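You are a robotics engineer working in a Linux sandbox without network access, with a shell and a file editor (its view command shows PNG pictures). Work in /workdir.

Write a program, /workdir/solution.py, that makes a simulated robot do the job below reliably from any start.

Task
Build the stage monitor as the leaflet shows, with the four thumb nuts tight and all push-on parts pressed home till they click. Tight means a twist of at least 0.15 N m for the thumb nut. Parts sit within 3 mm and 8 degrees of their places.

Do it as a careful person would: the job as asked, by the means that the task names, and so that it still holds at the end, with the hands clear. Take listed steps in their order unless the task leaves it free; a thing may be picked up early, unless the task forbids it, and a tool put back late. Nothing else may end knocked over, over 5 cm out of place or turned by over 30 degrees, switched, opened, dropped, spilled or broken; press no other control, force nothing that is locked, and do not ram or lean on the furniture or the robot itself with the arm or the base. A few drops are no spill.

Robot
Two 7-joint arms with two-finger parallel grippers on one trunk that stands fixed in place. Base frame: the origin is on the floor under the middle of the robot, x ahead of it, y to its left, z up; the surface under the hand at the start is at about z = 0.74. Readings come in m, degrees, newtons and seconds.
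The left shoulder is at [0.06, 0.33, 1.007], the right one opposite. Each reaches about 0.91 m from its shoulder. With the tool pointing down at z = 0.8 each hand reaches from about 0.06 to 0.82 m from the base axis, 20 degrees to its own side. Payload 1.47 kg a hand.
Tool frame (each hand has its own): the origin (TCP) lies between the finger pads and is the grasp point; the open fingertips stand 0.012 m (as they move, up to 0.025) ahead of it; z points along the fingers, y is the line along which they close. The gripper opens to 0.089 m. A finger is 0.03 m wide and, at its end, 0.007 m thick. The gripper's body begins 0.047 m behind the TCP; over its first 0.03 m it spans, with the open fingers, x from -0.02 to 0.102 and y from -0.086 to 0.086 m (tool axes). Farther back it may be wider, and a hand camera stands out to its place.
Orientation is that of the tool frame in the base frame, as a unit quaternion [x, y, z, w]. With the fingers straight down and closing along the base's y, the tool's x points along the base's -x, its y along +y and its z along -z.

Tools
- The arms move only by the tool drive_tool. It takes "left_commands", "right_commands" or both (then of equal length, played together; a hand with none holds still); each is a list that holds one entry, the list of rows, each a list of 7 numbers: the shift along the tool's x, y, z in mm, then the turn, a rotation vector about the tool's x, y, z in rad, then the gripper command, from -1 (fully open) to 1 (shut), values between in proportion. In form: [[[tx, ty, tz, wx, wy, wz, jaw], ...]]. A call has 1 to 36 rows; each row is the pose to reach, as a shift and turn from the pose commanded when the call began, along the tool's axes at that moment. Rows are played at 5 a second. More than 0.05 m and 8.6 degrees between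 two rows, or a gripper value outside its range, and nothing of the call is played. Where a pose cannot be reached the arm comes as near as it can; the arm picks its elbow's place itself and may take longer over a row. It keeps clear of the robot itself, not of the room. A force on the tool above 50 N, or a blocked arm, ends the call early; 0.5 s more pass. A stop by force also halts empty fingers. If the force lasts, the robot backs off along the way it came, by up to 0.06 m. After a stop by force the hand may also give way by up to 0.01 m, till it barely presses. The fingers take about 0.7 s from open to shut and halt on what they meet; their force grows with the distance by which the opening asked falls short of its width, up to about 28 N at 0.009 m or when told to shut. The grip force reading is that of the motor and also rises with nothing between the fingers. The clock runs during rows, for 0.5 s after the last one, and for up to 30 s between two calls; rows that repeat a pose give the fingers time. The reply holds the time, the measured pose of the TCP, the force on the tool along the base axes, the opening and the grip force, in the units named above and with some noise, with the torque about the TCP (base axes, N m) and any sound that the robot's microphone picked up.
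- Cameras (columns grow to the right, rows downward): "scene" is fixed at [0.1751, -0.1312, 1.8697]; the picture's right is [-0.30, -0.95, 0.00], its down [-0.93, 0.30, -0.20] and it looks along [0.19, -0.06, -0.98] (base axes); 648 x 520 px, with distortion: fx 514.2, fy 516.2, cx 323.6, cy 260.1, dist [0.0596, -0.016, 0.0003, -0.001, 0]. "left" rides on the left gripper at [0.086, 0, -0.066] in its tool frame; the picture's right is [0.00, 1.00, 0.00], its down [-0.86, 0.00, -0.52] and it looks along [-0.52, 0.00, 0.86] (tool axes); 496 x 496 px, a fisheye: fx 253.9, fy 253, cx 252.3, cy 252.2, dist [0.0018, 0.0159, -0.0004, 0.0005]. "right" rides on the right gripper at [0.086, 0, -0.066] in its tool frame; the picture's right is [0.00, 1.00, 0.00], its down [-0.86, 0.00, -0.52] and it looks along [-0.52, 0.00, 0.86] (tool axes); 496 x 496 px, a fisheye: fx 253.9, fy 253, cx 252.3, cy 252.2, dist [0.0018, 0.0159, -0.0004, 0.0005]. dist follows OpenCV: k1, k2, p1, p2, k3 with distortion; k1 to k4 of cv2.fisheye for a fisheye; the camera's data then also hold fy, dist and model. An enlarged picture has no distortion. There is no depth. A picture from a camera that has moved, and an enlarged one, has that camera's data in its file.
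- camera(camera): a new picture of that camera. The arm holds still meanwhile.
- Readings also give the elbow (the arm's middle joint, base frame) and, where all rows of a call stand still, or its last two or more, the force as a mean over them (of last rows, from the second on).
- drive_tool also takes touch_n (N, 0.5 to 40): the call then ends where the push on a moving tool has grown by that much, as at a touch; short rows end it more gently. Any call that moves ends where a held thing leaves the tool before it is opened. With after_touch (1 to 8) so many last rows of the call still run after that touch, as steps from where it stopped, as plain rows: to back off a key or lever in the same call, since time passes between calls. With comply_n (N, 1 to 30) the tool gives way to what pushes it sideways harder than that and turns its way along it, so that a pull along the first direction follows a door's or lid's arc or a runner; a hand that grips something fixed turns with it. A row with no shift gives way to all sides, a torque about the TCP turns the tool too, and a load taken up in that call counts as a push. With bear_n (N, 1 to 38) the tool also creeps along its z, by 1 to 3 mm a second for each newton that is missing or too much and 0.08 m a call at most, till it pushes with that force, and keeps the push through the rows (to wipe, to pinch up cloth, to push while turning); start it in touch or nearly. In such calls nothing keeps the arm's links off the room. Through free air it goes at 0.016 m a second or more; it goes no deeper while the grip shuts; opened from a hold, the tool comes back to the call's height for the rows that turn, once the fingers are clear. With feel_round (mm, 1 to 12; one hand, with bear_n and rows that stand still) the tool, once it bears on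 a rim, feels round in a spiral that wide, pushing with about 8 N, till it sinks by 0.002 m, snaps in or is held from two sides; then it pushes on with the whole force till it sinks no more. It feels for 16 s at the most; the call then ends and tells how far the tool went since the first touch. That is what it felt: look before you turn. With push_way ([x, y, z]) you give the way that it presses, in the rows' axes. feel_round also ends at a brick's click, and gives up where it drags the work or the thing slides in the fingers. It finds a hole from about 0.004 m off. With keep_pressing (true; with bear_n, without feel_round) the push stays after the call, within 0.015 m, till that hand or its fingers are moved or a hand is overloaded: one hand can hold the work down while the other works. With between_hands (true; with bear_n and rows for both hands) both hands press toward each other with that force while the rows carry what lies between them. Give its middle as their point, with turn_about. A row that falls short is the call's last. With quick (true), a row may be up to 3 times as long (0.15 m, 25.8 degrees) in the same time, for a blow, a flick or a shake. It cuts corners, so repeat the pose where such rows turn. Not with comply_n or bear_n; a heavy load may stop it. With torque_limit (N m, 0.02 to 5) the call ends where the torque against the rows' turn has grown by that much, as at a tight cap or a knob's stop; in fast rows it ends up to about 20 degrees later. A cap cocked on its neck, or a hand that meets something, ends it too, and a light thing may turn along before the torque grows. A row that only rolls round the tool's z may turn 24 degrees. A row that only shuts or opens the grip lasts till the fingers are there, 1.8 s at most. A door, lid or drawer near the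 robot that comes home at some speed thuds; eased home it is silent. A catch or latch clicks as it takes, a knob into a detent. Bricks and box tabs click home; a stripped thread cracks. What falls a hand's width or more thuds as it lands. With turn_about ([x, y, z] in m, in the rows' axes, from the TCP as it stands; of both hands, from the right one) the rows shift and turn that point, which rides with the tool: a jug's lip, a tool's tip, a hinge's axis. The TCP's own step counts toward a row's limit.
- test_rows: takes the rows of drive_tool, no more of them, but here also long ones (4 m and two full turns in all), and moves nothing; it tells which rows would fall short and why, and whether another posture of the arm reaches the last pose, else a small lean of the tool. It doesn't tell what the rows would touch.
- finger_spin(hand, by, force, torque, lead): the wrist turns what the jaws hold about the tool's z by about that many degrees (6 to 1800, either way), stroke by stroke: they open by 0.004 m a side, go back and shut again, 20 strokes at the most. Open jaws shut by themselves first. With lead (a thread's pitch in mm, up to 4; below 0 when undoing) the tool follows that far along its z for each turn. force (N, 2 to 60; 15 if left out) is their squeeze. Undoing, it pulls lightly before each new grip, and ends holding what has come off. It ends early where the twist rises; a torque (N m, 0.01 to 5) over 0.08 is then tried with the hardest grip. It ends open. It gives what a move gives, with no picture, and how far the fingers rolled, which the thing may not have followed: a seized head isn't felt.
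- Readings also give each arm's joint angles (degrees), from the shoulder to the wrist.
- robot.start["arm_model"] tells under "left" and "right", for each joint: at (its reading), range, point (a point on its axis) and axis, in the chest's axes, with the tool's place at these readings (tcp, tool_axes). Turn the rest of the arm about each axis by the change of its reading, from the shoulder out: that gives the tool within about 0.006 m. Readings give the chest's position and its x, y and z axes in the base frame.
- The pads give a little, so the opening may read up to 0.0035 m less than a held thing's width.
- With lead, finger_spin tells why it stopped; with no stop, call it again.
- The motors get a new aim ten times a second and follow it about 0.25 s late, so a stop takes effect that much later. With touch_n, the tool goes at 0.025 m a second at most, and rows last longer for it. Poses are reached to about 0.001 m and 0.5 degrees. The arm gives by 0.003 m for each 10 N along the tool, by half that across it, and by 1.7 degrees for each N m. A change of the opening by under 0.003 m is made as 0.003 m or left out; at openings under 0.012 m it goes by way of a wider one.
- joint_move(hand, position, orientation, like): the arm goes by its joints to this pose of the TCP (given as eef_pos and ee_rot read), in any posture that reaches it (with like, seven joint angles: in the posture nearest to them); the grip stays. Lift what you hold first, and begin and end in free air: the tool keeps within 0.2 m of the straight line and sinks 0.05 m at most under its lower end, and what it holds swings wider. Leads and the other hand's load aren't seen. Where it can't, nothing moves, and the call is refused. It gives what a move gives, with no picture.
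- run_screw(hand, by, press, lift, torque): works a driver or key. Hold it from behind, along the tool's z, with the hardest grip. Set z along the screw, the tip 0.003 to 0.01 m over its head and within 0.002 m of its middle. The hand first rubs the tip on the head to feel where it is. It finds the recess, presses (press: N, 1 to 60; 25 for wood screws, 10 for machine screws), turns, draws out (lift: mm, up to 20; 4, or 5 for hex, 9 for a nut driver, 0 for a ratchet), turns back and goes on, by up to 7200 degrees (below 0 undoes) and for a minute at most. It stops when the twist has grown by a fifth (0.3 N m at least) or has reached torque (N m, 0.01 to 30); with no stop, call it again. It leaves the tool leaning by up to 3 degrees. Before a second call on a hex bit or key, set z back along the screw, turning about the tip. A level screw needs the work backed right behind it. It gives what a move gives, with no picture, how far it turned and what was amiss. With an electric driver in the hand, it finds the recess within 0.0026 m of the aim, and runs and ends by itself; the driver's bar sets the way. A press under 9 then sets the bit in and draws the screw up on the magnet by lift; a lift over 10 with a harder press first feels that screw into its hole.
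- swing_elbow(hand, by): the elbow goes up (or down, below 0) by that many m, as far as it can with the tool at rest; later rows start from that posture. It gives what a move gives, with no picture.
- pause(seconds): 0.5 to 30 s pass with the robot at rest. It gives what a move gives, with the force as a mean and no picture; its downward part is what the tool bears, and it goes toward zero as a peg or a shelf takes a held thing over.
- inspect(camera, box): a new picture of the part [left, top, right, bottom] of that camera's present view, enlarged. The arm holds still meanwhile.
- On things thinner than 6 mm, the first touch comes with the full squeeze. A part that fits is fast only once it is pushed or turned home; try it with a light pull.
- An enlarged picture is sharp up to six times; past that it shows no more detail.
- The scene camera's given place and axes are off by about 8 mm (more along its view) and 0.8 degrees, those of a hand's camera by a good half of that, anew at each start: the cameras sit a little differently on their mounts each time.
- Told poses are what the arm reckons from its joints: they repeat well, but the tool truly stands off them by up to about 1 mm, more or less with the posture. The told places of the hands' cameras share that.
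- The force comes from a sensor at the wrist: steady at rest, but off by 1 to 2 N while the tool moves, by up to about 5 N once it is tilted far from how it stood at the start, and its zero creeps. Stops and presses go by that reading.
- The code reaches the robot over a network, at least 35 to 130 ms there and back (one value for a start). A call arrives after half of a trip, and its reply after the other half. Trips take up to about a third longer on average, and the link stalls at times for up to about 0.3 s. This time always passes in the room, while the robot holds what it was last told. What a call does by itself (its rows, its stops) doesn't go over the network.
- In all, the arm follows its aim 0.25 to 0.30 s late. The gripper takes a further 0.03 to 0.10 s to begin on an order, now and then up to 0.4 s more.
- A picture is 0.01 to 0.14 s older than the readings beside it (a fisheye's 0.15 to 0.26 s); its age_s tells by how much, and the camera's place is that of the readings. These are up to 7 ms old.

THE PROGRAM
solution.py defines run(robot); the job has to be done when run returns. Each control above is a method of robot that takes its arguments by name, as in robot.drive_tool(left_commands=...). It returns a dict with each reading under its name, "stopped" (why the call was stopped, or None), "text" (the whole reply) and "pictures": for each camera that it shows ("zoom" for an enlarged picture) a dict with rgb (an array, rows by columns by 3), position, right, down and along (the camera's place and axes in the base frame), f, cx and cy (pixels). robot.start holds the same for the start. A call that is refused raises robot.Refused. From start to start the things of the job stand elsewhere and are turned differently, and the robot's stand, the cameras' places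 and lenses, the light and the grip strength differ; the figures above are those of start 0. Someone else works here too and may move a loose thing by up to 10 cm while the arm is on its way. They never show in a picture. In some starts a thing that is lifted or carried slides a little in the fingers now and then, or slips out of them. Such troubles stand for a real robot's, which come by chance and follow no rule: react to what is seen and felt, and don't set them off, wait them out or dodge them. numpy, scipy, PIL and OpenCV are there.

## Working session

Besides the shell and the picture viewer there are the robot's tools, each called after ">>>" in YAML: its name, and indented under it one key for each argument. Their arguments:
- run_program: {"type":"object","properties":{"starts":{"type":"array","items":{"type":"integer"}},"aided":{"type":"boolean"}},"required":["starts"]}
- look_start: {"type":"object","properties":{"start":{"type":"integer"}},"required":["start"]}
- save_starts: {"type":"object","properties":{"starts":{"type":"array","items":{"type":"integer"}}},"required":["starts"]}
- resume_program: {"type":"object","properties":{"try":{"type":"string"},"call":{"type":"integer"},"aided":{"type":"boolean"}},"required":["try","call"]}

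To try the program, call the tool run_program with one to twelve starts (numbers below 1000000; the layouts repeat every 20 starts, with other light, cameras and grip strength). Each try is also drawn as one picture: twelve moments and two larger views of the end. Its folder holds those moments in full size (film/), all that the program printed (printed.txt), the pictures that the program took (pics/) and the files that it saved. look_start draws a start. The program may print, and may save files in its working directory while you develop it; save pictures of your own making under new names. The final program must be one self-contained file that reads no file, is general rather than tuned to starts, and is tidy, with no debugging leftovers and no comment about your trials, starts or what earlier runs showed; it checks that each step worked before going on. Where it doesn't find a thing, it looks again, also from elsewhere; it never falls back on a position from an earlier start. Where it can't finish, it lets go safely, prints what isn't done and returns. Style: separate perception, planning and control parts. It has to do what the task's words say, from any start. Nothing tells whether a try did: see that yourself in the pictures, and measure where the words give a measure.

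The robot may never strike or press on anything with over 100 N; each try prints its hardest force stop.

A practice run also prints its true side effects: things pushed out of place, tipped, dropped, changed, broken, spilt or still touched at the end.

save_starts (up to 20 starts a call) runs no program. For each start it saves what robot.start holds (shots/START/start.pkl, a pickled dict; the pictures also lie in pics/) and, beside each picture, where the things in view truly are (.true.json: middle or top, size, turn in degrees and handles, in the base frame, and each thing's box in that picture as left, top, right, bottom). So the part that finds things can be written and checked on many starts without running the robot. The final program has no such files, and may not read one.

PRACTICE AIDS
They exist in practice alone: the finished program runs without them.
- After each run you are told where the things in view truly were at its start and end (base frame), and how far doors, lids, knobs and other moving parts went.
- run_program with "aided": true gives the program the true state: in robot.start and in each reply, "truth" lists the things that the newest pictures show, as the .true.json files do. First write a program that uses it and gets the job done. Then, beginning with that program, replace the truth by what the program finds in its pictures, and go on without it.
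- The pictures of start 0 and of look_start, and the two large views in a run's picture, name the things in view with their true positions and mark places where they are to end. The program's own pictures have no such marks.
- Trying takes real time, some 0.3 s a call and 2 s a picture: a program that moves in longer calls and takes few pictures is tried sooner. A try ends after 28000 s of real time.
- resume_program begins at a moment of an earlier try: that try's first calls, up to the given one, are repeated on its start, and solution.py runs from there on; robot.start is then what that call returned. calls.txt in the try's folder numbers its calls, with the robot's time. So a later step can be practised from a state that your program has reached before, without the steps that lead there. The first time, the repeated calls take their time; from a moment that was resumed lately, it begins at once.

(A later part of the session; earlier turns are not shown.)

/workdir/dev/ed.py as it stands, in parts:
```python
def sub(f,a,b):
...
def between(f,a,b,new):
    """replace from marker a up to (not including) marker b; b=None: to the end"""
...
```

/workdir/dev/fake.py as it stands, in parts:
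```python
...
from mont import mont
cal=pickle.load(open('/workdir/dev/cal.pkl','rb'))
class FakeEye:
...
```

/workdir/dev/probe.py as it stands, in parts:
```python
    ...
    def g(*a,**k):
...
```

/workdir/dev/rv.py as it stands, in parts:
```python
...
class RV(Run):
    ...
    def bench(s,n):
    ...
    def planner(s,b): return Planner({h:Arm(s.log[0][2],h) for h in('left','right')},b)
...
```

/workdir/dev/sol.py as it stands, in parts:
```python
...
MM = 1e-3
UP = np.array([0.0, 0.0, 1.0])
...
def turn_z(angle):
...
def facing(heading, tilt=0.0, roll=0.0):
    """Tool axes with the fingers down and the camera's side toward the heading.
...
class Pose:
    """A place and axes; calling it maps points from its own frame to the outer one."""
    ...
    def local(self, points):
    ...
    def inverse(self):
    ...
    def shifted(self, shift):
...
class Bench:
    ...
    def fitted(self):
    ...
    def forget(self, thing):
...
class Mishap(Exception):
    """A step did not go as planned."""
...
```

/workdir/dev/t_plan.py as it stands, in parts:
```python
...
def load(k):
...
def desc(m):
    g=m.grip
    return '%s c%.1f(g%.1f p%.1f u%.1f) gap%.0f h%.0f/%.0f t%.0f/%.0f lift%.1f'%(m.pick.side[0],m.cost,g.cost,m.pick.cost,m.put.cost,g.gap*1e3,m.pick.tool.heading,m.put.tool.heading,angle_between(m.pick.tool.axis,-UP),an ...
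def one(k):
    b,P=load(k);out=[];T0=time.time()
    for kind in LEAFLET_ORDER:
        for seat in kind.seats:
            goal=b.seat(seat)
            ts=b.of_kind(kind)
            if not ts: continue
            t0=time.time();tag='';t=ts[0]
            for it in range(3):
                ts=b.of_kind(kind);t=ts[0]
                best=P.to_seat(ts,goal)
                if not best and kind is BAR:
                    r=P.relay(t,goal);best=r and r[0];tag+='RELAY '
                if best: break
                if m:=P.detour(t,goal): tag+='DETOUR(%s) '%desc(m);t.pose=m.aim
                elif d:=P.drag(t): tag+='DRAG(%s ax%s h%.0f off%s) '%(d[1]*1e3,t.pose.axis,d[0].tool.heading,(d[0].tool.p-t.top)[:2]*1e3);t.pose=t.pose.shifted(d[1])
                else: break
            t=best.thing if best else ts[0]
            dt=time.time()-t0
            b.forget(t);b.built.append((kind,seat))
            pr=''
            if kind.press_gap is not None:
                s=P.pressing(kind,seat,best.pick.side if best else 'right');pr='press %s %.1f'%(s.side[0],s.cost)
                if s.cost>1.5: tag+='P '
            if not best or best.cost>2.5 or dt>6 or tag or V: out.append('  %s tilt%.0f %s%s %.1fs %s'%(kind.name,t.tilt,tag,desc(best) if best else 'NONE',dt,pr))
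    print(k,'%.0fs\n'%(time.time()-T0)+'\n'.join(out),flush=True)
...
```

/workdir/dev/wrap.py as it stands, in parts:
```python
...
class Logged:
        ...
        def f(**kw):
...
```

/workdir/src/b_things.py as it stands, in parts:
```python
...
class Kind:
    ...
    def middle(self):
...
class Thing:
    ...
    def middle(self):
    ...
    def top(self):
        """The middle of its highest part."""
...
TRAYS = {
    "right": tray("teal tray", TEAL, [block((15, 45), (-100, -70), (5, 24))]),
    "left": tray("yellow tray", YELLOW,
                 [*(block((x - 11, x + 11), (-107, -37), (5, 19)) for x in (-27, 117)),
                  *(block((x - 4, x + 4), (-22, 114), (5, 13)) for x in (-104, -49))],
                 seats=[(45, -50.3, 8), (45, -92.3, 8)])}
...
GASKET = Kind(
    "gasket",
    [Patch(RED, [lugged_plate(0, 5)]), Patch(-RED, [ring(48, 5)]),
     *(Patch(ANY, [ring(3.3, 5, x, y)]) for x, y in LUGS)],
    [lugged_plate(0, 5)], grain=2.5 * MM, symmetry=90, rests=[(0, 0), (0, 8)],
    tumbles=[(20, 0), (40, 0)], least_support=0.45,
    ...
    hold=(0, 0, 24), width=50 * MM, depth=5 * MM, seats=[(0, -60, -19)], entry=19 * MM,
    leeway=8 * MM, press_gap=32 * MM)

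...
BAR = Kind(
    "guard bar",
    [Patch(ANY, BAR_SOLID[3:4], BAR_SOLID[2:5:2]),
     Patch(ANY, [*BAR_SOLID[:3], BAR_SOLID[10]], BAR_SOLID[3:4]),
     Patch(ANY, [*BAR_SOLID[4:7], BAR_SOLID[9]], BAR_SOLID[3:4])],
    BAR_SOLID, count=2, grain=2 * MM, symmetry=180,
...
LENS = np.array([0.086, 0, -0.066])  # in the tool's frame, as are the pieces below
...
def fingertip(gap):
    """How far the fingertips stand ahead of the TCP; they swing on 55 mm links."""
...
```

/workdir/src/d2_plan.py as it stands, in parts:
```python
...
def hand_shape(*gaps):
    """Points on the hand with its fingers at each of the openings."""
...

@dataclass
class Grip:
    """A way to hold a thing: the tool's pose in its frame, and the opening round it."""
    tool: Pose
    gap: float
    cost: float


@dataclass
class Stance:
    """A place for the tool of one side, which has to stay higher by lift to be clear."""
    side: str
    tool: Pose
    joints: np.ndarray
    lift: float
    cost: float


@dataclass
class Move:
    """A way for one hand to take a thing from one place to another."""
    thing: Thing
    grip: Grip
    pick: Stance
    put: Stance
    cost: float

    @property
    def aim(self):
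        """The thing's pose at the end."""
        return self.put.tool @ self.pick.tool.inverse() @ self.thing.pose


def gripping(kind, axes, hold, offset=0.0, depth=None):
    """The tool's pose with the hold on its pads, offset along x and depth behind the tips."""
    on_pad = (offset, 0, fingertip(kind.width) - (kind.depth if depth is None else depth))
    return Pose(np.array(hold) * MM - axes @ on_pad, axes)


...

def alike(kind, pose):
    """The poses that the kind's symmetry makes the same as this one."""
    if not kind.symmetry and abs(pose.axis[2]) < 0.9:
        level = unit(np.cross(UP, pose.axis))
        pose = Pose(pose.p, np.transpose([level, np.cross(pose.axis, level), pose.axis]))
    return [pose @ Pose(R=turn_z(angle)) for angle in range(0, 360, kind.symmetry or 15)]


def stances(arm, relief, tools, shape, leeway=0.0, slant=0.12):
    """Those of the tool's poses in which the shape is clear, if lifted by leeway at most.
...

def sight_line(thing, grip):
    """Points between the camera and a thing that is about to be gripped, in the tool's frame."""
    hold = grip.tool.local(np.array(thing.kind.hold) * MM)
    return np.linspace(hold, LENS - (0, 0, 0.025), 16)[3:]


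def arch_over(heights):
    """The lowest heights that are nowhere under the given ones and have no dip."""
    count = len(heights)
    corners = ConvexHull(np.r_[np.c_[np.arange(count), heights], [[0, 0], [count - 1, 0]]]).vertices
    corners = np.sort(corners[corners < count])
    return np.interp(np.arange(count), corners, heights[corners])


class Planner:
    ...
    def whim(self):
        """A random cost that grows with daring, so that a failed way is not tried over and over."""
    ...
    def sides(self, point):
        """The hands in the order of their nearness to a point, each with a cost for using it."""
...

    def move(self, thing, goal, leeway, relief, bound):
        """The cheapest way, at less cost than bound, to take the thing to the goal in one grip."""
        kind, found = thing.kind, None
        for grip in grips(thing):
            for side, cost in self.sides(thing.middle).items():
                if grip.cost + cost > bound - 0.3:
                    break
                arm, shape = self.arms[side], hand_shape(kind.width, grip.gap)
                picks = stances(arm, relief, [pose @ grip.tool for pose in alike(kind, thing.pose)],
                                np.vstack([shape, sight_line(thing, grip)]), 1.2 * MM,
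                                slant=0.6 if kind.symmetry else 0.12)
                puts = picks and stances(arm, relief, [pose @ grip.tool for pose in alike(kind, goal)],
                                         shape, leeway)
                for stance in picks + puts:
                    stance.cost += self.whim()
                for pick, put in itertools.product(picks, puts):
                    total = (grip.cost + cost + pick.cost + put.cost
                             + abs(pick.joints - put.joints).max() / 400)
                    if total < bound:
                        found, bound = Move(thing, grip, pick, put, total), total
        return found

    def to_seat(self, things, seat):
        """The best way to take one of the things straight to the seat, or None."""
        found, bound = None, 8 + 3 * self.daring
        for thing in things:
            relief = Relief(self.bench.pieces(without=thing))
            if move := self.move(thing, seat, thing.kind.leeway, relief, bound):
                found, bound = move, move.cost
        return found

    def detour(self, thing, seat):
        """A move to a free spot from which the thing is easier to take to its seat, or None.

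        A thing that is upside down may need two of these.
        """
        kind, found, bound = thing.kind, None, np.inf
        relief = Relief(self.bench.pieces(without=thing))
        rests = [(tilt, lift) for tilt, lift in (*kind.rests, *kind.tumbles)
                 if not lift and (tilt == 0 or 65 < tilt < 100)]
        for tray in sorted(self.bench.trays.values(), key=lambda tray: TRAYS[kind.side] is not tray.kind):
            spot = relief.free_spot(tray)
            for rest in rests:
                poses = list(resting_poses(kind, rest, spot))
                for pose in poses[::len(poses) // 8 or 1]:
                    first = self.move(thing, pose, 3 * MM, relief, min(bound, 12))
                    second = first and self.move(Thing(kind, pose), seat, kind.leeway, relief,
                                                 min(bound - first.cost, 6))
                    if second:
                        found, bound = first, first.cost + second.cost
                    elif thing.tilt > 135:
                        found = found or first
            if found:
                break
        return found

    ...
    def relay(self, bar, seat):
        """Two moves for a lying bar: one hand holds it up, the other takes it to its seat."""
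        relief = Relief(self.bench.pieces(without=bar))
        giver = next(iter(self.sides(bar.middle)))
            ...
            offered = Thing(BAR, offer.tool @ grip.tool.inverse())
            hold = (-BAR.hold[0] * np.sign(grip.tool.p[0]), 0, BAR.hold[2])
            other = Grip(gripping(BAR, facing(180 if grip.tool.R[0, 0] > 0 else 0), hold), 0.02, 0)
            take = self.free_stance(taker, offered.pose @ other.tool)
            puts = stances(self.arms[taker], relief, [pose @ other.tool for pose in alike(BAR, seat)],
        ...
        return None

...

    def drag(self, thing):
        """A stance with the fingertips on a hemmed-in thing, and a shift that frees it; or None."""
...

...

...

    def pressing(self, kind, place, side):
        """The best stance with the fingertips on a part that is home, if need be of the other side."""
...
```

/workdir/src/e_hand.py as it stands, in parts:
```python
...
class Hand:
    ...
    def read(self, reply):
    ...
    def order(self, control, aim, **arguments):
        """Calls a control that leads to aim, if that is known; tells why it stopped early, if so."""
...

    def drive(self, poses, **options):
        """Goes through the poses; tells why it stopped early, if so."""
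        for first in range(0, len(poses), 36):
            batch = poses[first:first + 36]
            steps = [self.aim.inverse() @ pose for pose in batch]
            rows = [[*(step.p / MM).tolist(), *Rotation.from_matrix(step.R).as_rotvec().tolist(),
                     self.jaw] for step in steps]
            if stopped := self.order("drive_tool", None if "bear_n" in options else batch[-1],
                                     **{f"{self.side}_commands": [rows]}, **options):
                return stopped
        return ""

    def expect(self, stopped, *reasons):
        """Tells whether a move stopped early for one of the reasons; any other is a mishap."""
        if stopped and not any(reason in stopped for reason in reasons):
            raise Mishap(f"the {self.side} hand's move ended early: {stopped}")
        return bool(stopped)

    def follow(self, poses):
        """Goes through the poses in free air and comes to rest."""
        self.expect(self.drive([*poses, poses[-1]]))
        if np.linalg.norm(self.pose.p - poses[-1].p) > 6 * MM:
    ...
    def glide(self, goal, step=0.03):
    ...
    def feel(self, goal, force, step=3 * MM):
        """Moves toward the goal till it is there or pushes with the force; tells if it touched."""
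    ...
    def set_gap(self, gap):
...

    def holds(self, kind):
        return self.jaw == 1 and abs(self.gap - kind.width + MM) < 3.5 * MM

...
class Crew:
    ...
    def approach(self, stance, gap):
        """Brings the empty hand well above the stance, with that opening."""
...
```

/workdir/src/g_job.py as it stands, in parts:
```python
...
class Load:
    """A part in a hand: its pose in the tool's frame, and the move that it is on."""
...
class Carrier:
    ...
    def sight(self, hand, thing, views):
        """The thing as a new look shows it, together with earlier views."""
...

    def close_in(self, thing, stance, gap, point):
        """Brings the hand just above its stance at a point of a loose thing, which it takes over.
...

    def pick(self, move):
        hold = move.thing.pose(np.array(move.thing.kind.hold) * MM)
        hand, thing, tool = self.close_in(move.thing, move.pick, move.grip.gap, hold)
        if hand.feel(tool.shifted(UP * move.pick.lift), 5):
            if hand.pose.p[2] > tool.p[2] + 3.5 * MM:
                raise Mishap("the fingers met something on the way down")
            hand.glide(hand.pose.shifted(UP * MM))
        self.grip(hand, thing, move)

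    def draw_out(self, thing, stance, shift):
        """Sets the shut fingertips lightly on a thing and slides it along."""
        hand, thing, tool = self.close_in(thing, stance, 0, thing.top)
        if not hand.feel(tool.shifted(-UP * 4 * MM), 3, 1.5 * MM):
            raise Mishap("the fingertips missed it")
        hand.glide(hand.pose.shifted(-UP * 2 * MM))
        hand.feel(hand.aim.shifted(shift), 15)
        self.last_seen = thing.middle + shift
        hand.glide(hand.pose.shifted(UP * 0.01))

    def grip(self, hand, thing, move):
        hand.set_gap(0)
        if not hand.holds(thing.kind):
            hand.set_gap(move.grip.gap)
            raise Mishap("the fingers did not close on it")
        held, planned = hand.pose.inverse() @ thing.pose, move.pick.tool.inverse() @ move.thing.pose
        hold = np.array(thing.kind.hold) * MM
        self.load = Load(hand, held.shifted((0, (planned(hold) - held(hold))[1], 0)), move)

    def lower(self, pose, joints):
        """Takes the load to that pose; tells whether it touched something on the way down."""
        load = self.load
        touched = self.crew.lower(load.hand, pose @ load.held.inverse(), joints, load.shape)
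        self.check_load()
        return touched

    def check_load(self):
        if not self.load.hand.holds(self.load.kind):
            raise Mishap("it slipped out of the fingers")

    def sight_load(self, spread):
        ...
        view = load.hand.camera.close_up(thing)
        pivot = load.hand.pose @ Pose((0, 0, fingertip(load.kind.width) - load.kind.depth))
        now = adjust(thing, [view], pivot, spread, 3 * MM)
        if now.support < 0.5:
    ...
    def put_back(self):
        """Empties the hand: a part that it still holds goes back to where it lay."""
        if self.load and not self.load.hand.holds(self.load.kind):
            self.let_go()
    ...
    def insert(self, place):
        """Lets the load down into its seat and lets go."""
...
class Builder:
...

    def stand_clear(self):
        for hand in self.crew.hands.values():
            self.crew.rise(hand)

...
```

View /tmp/a.png

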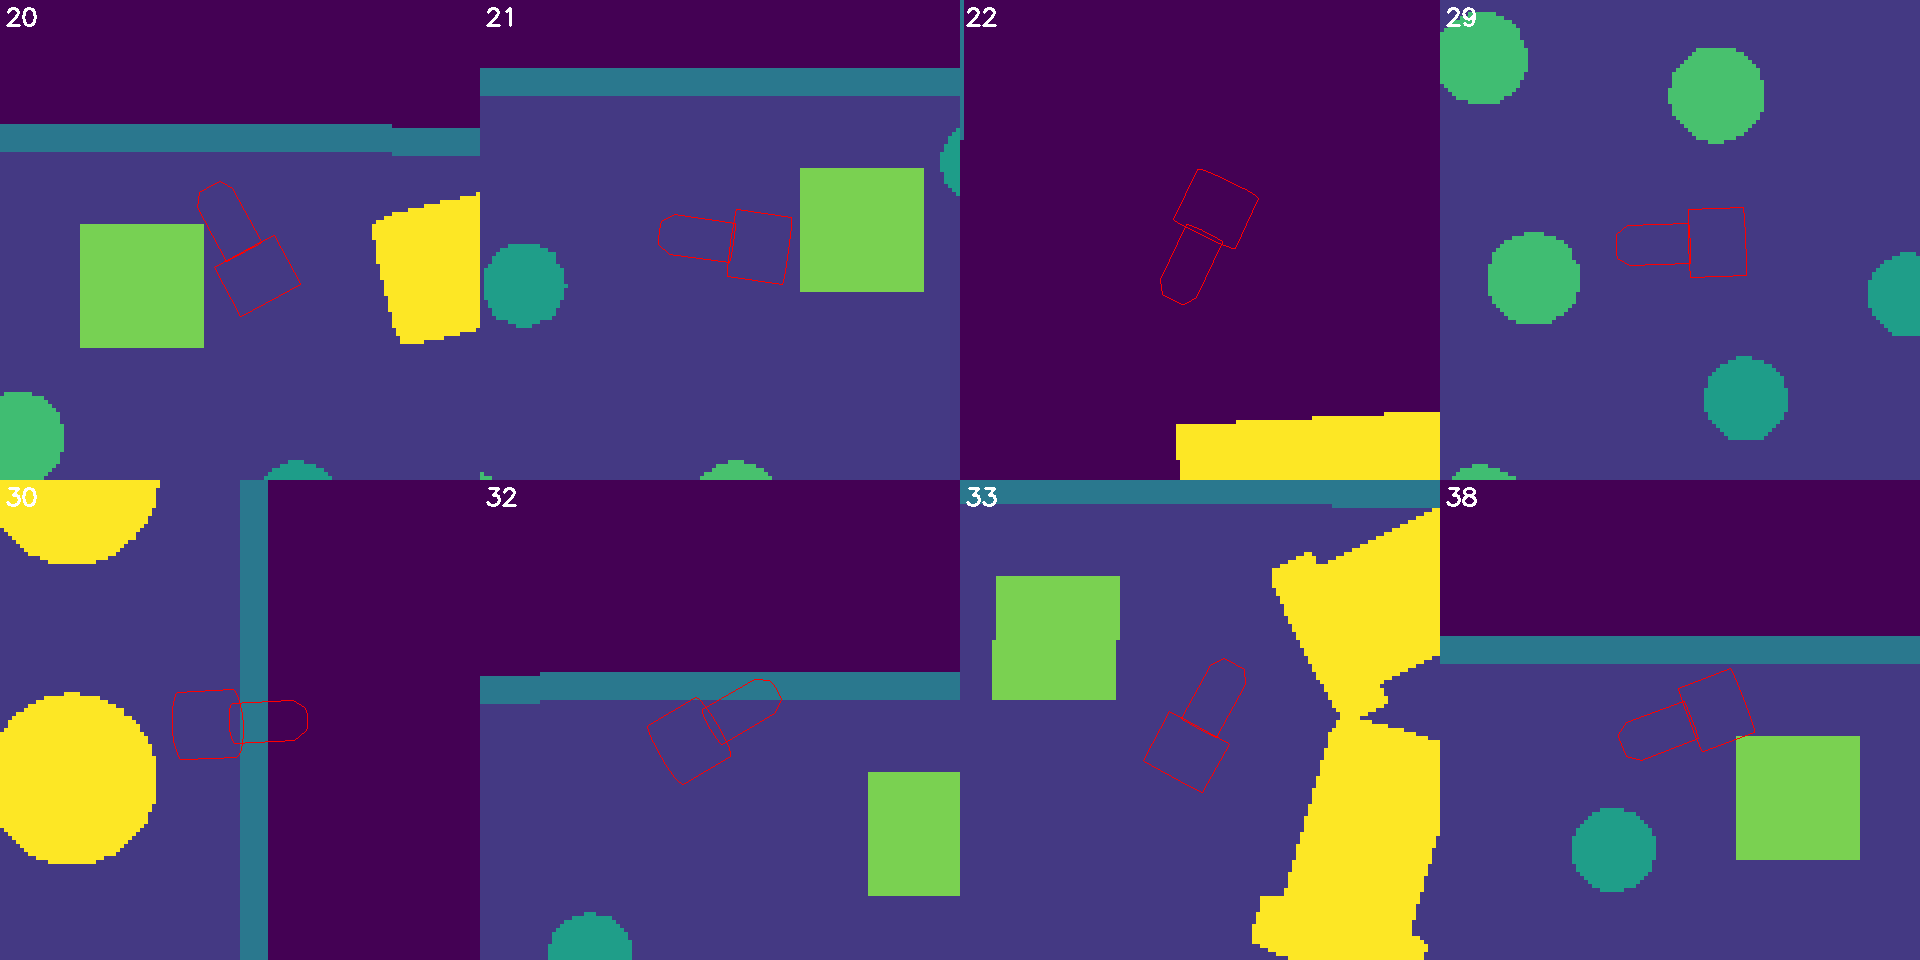

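```bash
cd /workdir/dev; cat > /tmp/e.py <<'E'
import sys;sys.path.insert(0,'/workdir/dev')
from ed import *
sub('b_things.py','''    leeway=8 * MM, press_gap=32 * MM)''','''    leeway=8 * MM)''')
between('d2_plan.py','@dataclass\nclass Grip:','@dataclass\nclass Stance','''@dataclass
class Grip:
    """A way to hold a thing, in the thing's frame."""
    axes: np.ndarray  # of the tool
    hold: np.ndarray  # the point on which the pads close
    width: float  # of the thing there
    depth: float  # how far the fingertips reach past the hold
    offset: float = 0.0  # of the hold from the middle of the pads
    spare: float = 10 * MM  # how much wider than the thing the fingers come and go
    cost: float = 0.0

    @cached_property
    def tool(self):
        on_pad = (self.offset, 0, fingertip(self.width) - self.depth)
        return Pose(self.hold - self.axes @ on_pad, self.axes)

    @property
    def gap(self):
        return self.width + self.spare


''')
between('d2_plan.py','def gripping(','def alike(','''def cheapest_first(choices):
    return sorted(choices, key=lambda choice: choice.cost)


PAD_OFFSETS, SPARES = (0, 4, -4, 8, -8, 11, -11), (10, 6)  # mm


def grips(thing):
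    """The ways to hold a thing as it lies in which it can be fitted."""
    kind, found = thing.kind, []
    lying = 45 < thing.tilt < 135
    base = 90 if lying else 0 if thing.tilt < 45 else 180
    for heading, lean, offset, deeper, spare in itertools.product(
            kind.headings, (0, 12, -12, 25, -25, 40, 55), PAD_OFFSETS,
            (0, 4) if lying else (0, -2.5, -4.7), SPARES):
        cost = (abs(lean) / (80 if lying else 12) + (offset / 11) ** 2 * (0.6 if lying else 1.5)
                + (0.1 if deeper > 0 else deeper ** 2 / (5 if kind is GASKET else 10))
                + (10 - spare) * 0.2)
        found.append(Grip(facing(heading, base + lean), np.array(kind.hold) * MM, kind.width,
                          kind.depth + deeper * MM, offset * MM, spare * MM, cost))
    return cheapest_first(found)


def end_grips(thing):
    """The ways to pinch a round thing that lies on its side from end to end."""
    kind = thing.kind
    if kind.symmetry or not 45 < thing.tilt < 135:
        return []
    return [Grip(facing(0, roll=roll), kind.middle, 2 * kind.middle[2], depth * MM, offset * MM,
                 spare * MM, 1.5 + (4.5 - depth) / 2 + (offset / 11) ** 2 + (10 - spare) * 0.2)
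            for roll in (90, -90) for depth in (4.5, 3, 1.5, 0)
            for offset in PAD_OFFSETS for spare in SPARES]


def flat_grips(bar):
    """The ways to take a lying bar from above, with its legs toward the tool's -y."""
    axes = facing(bar.pose.heading)
    axes = bar.pose.R.T @ (axes if axes[:, 1] @ bar.pose.axis > 0 else turn_z(180) @ axes)
    return [Grip(axes, np.array([along * np.sign(axes[0, 0]), 0, BAR.hold[2]]) * MM, BAR.width,
                 depth * MM, 0, spare * MM, abs(along - 22) / 25 + (7 - depth) / 4 + (10 - spare) * 0.2)
            for along in (22, 32, 42, -22, -32, -42) for depth in (7, 4, 2.5) for spare in SPARES]


''')
between('d2_plan.py','def sight_line(','def arch_over','''def sight_line(grip):
    """Points between the camera and a thing that is about to be gripped, in the tool's frame."""
    return np.linspace(grip.tool.local(grip.hold), LENS - (0, 0, 0.025), 16)[3:]


''')
between('d2_plan.py','    def move(self','    def to_seat','''    def picks(self, thing, ways, relief):
        """Yields each of the grips, in order, with its cost and stances for each hand that can."""
        kind, poses = thing.kind, alike(thing.kind, thing.pose)
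        for grip in cheapest_first(ways):
            shape = np.vstack([hand_shape(grip.width, grip.gap), sight_line(grip)])
            free_to_level = not kind.symmetry and abs(grip.axes[2, 1]) < 0.5
            for side, cost in self.sides(thing.middle).items():
                found = stances(self.arms[side], relief, [pose @ grip.tool for pose in poses], shape,
                                1.2 * MM, slant=0.12 if free_to_level else 0.6)
                yield grip, [replace(pick, cost=pick.cost + cost + self.whim()) for pick in found]

    def move(self, thing, picks, goal, leeway, relief, bound):
        """The cheapest way, at less cost than bound, to take the thing to the goal in one grip."""
        found = None
        for grip, choices in picks:
            if grip.cost > bound - 0.3:
                break
            if not choices:
                continue
            tools = [pose @ grip.tool for pose in alike(thing.kind, goal)]
            for put in stances(self.arms[choices[0].side], relief, tools,
                               hand_shape(grip.width, grip.gap), leeway):
                put.cost += self.whim()
                for pick in choices:
                    cost = grip.cost + pick.cost + put.cost + abs(pick.joints - put.joints).max() / 400
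                    if cost < bound:
                        found, bound = Move(thing, grip, pick, put, cost), cost
        return found

''')
sub('d2_plan.py','''            if move := self.move(thing, seat, thing.kind.leeway, relief, bound):
''','''            picks = self.picks(thing, grips(thing), relief)
            if move := self.move(thing, picks, seat, thing.kind.leeway, relief, bound):
''')
sub('d2_plan.py','''        for tray in sorted(self.bench.trays.values(), key=lambda tray: TRAYS[kind.side] is not tray.kind):
''','''        picks = [pick for pick in self.picks(thing, grips(thing) + end_grips(thing), relief) if pick[1]]
        for tray in sorted(self.bench.trays.values(), key=lambda tray: TRAYS[kind.side] is not tray.kind):
''')
sub('d2_plan.py','''                    first = self.move(thing, pose, 3 * MM, relief, min(bound, 12))
                    second = first and self.move(Thing(kind, pose), seat, kind.leeway, relief,
                                                 min(bound - first.cost, 6))
''','''                    laid = Thing(kind, pose)
                    first = self.move(thing, picks, pose, 3 * MM, relief, min(bound, 12 + 3 * self.daring))
                    second = first and self.move(laid, self.picks(laid, grips(laid), relief), seat,
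                                                 kind.leeway, relief, min(bound - first.cost, 6))
''')
sub('d2_plan.py','''            hold = (-BAR.hold[0] * np.sign(grip.tool.p[0]), 0, BAR.hold[2])
            other = Grip(gripping(BAR, facing(180 if grip.tool.R[0, 0] > 0 else 0), hold), 0.02, 0)
''','''            hold = np.array(BAR.hold) * (-np.sign(grip.hold[0]), 1, 1) * MM
            other = Grip(facing(180 if grip.axes[0, 0] > 0 else 0), hold, BAR.width, BAR.depth)
''')
between('d2_plan.py','    def drag(self','    def pressing','')
# hand
between('e_hand.py','    def drive(self','    def expect','''    def drive(self, poses, **options):
        """Goes through the poses; tells why it stopped early, if so."""
        empty = self.jaw < 1 or self.gap < 3 * MM
        while poses:
            batch = poses[:36]
            steps = [self.aim.inverse() @ pose for pose in batch]
            rows = [[*(step.p / MM).tolist(), *Rotation.from_matrix(step.R).as_rotvec().tolist(),
                     self.jaw] for step in steps]
            stopped = self.order("drive_tool", None if "bear_n" in options else batch[-1],
                                 **{f"{self.side}_commands": [rows]}, **options)
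            if empty and "left the tool" in stopped:
                # What open fingers have pressed on counts as held till they leave it.
                nearest = np.argmin([np.linalg.norm(pose.p - self.pose.p) for pose in batch])
                poses, empty = poses[nearest:], False
            elif stopped:
                return stopped
            else:
                poses = poses[36:]
        return ""

''')
sub('e_hand.py','''    def holds(self, kind):
        return self.jaw == 1 and abs(self.gap - kind.width + MM) < 3.5 * MM''','''    def holds(self, grip):
        return self.jaw == 1 and abs(self.gap - grip.width + MM) < 3.5 * MM''')
# job
sub('g_job.py','''        for thing in things:
            if drag := self.planner.drag(thing):
                return self.draw_out(thing, *drag)
''','')
between('g_job.py','    def close_in(','    def lower(self','''    def pick(self, move):
        """Comes down on a loose thing, following it by sight, and grips it."""
        thing, grip, views = move.thing, move.grip, []
        hold = thing.pose(grip.hold)

        def tool_for(now):
            twist = now.pose.R @ thing.pose.R.T
            spin = turn_z(np.degrees(np.arctan2(twist[1, 0] - twist[0, 1], twist[0, 0] + twist[1, 1])))
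            return Pose(now.pose(grip.hold), spin) @ move.pick.tool.shifted(-hold)

        self.last_seen = thing.middle
        hand = self.crew.approach(move.pick, grip.gap)
        try:
            now = self.sight(hand, thing, views)
            clear = thing.top[2] - hold[2] + grip.depth + 0.012
            if self.crew.lower(hand, tool_for(now).shifted(UP * clear), move.pick.joints):
                raise Mishap("the hand met something on the way down")
            now = self.sight(hand, now, views)
        finally:
            self.bench.forget(thing)
        tool = tool_for(now)
        if hand.feel(tool.shifted(UP * move.pick.lift), 5):
            if hand.pose.p[2] > tool.p[2] + 3.5 * MM:
                raise Mishap("the fingers met something on the way down")
            hand.glide(hand.pose.shifted(UP * MM))
        self.grip(hand, now, move)

    def grip(self, hand, thing, move):
        """Shuts the fingers on the thing, which centres it between them."""
        hand.set_gap(0)
        if not hand.holds(move.grip):
            hand.set_gap(move.grip.gap)
            raise Mishap("the fingers did not close on it")
        held = hand.pose.inverse() @ thing.pose
        self.load = Load(hand, held.shifted((0, -held(move.grip.hold)[1], 0)), move)

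''')
sub('g_job.py','''    @property
    def shape(self):
        return self.held(''','''    @property
    def is_held(self):
        return self.hand.holds(self.move.grip)

    @property
    def shape(self):
        return self.held(''')
sub('g_job.py','if not self.load.hand.holds(self.load.kind):\n            raise','if not self.load.is_held:\n            raise')
sub('g_job.py','if self.load and not self.load.hand.holds(self.load.kind):','if self.load and not self.load.is_held:')
sub('g_job.py','''        pivot = load.hand.pose @ Pose((0, 0, fingertip(load.kind.width) - load.kind.depth))
''','''        pivot = Pose(thing.pose(load.move.grip.hold), load.hand.pose.R)
''')
sub('g_job.py','''    def stand_clear(self):
''','''    def stand_clear(self):
        self.carrier.put_back()
''')
E
python3 /tmp/e.py; sed -i "/_wrap(Carrier,'draw_out'/d" probe.py; python3 - <<'E'
s=open('/workdir/dev/t_plan.py').read()
i=s.index("                elif d:=P.drag");j=s.index("                else: break")
open('/workdir/dev/t_plan.py','w').write((s[:i]+s[j:]).replace("'%s c%.1f(g%.1f p%.1f u%.1f) gap%.0f","'%s c%.1f(g%.1f p%.1f u%.1f) d%.1f o%.0f gap%.0f").replace("m.put.cost,g.gap*1e3","m.put.cost,g.depth*1e3,g.offset*1e3,g.gap*1e3"))
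E
./build.sh dev/probe.py; time python3 t_plan.py
```

```text
1 16s
  thumb nut tilt0 r c3.1(g2.4 p0.3 u0.2) d-0.7 o-4 gap31 h-30/-15 t0/0 lift1.1 0.4s press r 0.0
  fuse tilt88 DETOUR(r c3.6(g0.6 p3.0 u0.0) d4.5 o11 gap27 h8/27 t1/2 lift0.0) r c3.4(g0.2 p0.0 u2.9) d4.5 o-4 gap27 h27/60 t10/78 lift8.7 8.8s press r 0.0
0 18s
  guard bar tilt95 RELAY l c0.0(g2.5 p0.2 u0.0) d4.0 o0 gap20 h-157/0 t0/45 lift0.0 0.2s press l 0.0
  fuse tilt88 DETOUR(r c4.8(g3.9 p0.9 u0.0) d0.0 o-4 gap42 h-28/-24 t2/15 lift0.0) r c5.1(g0.5 p0.4 u3.9) d4.5 o-8 gap27 h66/60 t10/78 lift4.2 9.2s press r 0.0
  bumper tilt0 r c2.8(g2.2 p0.0 u0.3) d-0.2 o0 gap32 h-45/90 t0/0 lift0.0 0.3s press r 0.0
3 6s
  fuse tilt89 r c6.1(g0.2 p1.7 u3.8) d4.5 o-4 gap27 h157/-14 t11/78 lift5.5 0.7s press r 0.0
2 9s
  thumb nut tilt0 r c2.6(g2.2 p0.0 u0.2) d-0.7 o0 gap31 h15/120 t0/0 lift1.1 0.2s press r 0.0
  guard bar tilt107 RELAY l c0.0(g0.8 p3.2 u0.0) d4.0 o0 gap20 h180/0 t0/45 lift0.0 0.1s press l 0.0
  fuse tilt87 r c2.9(g0.4 p0.5 u1.5) d4.5 o-4 gap27 h-65/90 t22/65 lift7.4 1.1s press r 0.0
  bumper tilt0 r c3.9(g2.4 p1.0 u0.3) d-0.2 o-4 gap32 h-15/-15 t0/0 lift0.0 0.7s press r 0.0
4 6s
  thumb nut tilt0 r c2.6(g2.2 p0.0 u0.2) d-0.7 o0 gap31 h-75/60 t0/0 lift1.1 0.5s press r 0.0
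  fuse tilt86 r c6.3(g0.2 p1.0 u4.3) d4.5 o-4 gap27 h163/60 t8/78 lift8.2 0.5s press r 0.1
  bumper tilt0 r c3.1(g2.2 p0.4 u0.3) d-0.2 o0 gap32 h60/120 t0/0 lift0.0 0.6s press r 0.0
5 8s
  port tube tilt86 r c3.2(g1.0 p1.0 u1.0) d8.5 o11 gap52 h-176/-106 t21/65 lift23.0 0.5s press r 0.0
  fuse tilt87 r c4.5(g0.2 p0.3 u3.7) d4.5 o-4 gap27 h60/44 t9/78 lift8.2 0.8s press r 0.0
6 9s
  thumb nut tilt0 r c2.6(g2.2 p0.0 u0.2) d-0.7 o0 gap31 h-60/-60 t0/0 lift1.1 0.4s press r 0.0
  guard bar tilt0 r c2.6(g0.2 p2.0 u0.3) d7.0 o4 gap20 h-3/0 t0/0 lift0.0 2.0s press r 0.0
  guard bar tilt111 RELAY NONE 0.2s press r 0.0
  bumper tilt0 r c2.7(g2.2 p0.0 u0.3) d-0.2 o0 gap32 h-15/-15 t0/0 lift0.0 0.2s press r 0.0
8 6s
  fuse tilt89 r c4.4(g0.5 p0.9 u2.7) d4.5 o-8 gap27 h-131/-15 t11/78 lift1.6 0.8s press r 0.0
  bumper tilt0 r c3.4(g2.4 p0.5 u0.3) d-0.2 o-4 gap32 h-30/-15 t0/0 lift0.0 0.4s press r 0.0
7 21s
  port tube tilt85 r c3.2(g0.0 p1.4 u1.3) d4.5 o0 gap52 h-93/75 t5/90 lift21.8 1.3s press r 0.0
  gasket tilt0 l c3.8(g2.4 p0.0 u1.2) d1.0 o-4 gap21 h-95/-90 t12/12 lift1.7 2.2s 
  woofer tilt0 l c2.5(g2.1 p0.0 u0.3) d6.0 o0 gap32 h-65/-60 t25/25 lift0.6 5.2s 
  guard bar tilt0 r c2.6(g0.2 p2.0 u0.3) d7.0 o-4 gap20 h-5/-0 t0/0 lift0.0 6.8s press r 0.0
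  guard bar tilt0 l c2.8(g1.2 p0.0 u1.5) d7.0 o-4 gap20 h175/180 t12/12 lift1.9 1.9s press r 0.0
  fuse tilt89 r c7.7(g1.0 p3.3 u2.7) d4.5 o-4 gap23 h-118/45 t11/78 lift8.2 0.5s press r 0.0
9 16s
  thumb nut tilt0 r c2.6(g2.2 p0.0 u0.2) d-0.7 o0 gap31 h-30/-30 t0/0 lift1.1 0.4s press r 0.0
  fuse tilt88 DETOUR(r c8.7(g4.8 p3.9 u0.0) d0.0 o-11 gap42 h90/80 t60/45 lift0.0) r c4.1(g0.2 p0.0 u3.5) d4.5 o-4 gap27 h-12/60 t10/78 lift8.2 8.3s press r 0.0
10 12s
  fuse tilt88 DETOUR(r c1.6(g1.5 p0.0 u0.0) d4.5 o0 gap42 h89/92 t2/2 lift0.0) r c4.4(g0.5 p0.4 u3.1) d4.5 o-8 gap27 h-178/-14 t10/78 lift1.6 8.7s press r 0.0
11 6s

12 15s
  thumb nut tilt0 r c2.8(g1.6 p0.8 u0.3) d1.5 o0 gap31 h-0/-0 t12/12 lift0.0 0.7s press r 0.0
  fuse tilt88 DETOUR(r c4.1(g3.8 p0.0 u0.0) d0.0 o0 gap42 h57/-63 t0/15 lift0.0) r c5.1(g0.5 p0.4 u3.9) d4.5 o-8 gap27 h27/60 t10/78 lift4.2 8.4s press r 0.0
13 19s
  thumb nut tilt0 r c2.6(g2.2 p0.0 u0.2) d-0.7 o0 gap31 h-45/75 t0/0 lift1.1 0.2s press r 0.0
  fuse tilt88 DETOUR(r c1.7(g1.5 p0.0 u0.0) d4.5 o0 gap42 h29/-63 t2/2 lift0.0) r c4.1(g0.5 p0.4 u3.0) d4.5 o-8 gap27 h27/45 t10/78 lift4.2 8.7s press r 0.1
14 20s
  fuse tilt88 DETOUR(r c3.2(g1.1 p1.8 u0.0) d4.5 o-11 gap27 h143/27 t40/42 lift0.0) r c4.5(g0.2 p0.0 u4.0) d4.5 o-4 gap27 h27/60 t10/78 lift8.7 9.7s press r 0.0
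15 21s
  thumb nut tilt0 r c2.6(g2.2 p0.0 u0.2) d-0.7 o0 gap31 h-135/-30 t0/0 lift1.1 0.2s press r 0.0
  fuse tilt88 DETOUR(r c3.1(g0.6 p2.2 u0.0) d4.5 o8 gap27 h171/27 t22/23 lift0.0) r c4.1(g0.5 p0.4 u3.0) d4.5 o-8 gap27 h27/45 t10/78 lift4.2 8.9s press r 0.1
16 8s
  fuse tilt88 r c5.3(g0.5 p0.5 u3.9) d4.5 o-8 gap27 h-31/60 t10/78 lift4.2 0.6s press r 0.0
17 10s
  guard bar tilt0 r c2.6(g0.2 p2.0 u0.3) d7.0 o-4 gap20 h-0/-0 t0/0 lift0.0 3.8s press r 0.0
19 5s
  fuse tilt89 r c4.5(g0.2 p0.0 u3.8) d4.5 o-4 gap27 h30/-15 t11/78 lift5.5 0.7s press r 0.0
18 19s
  thumb nut tilt0 r c2.6(g2.2 p0.1 u0.2) d-0.7 o0 gap31 h15/15 t0/0 lift1.1 0.6s press r 0.0
  guard bar tilt0 l c3.2(g1.6 p1.0 u0.4) d4.5 o4 gap16 h0/0 t0/0 lift0.0 0.8s press l 0.6
  fuse tilt88 DETOUR(r c4.4(g3.2 p1.0 u0.0) d3.0 o-11 gap42 h-111/-64 t15/15 lift0.0) r c3.7(g0.2 p0.0 u3.1) d4.5 o-4 gap27 h27/60 t10/78 lift8.7 9.2s press r 0.0
  bumper tilt0 r c2.8(g2.2 p0.1 u0.3) d-0.2 o0 gap32 h-120/-90 t0/0 lift0.0 0.6s press r 0.0
real	2m9.663s
user	4m9.397s
sys	0m2.937s
```

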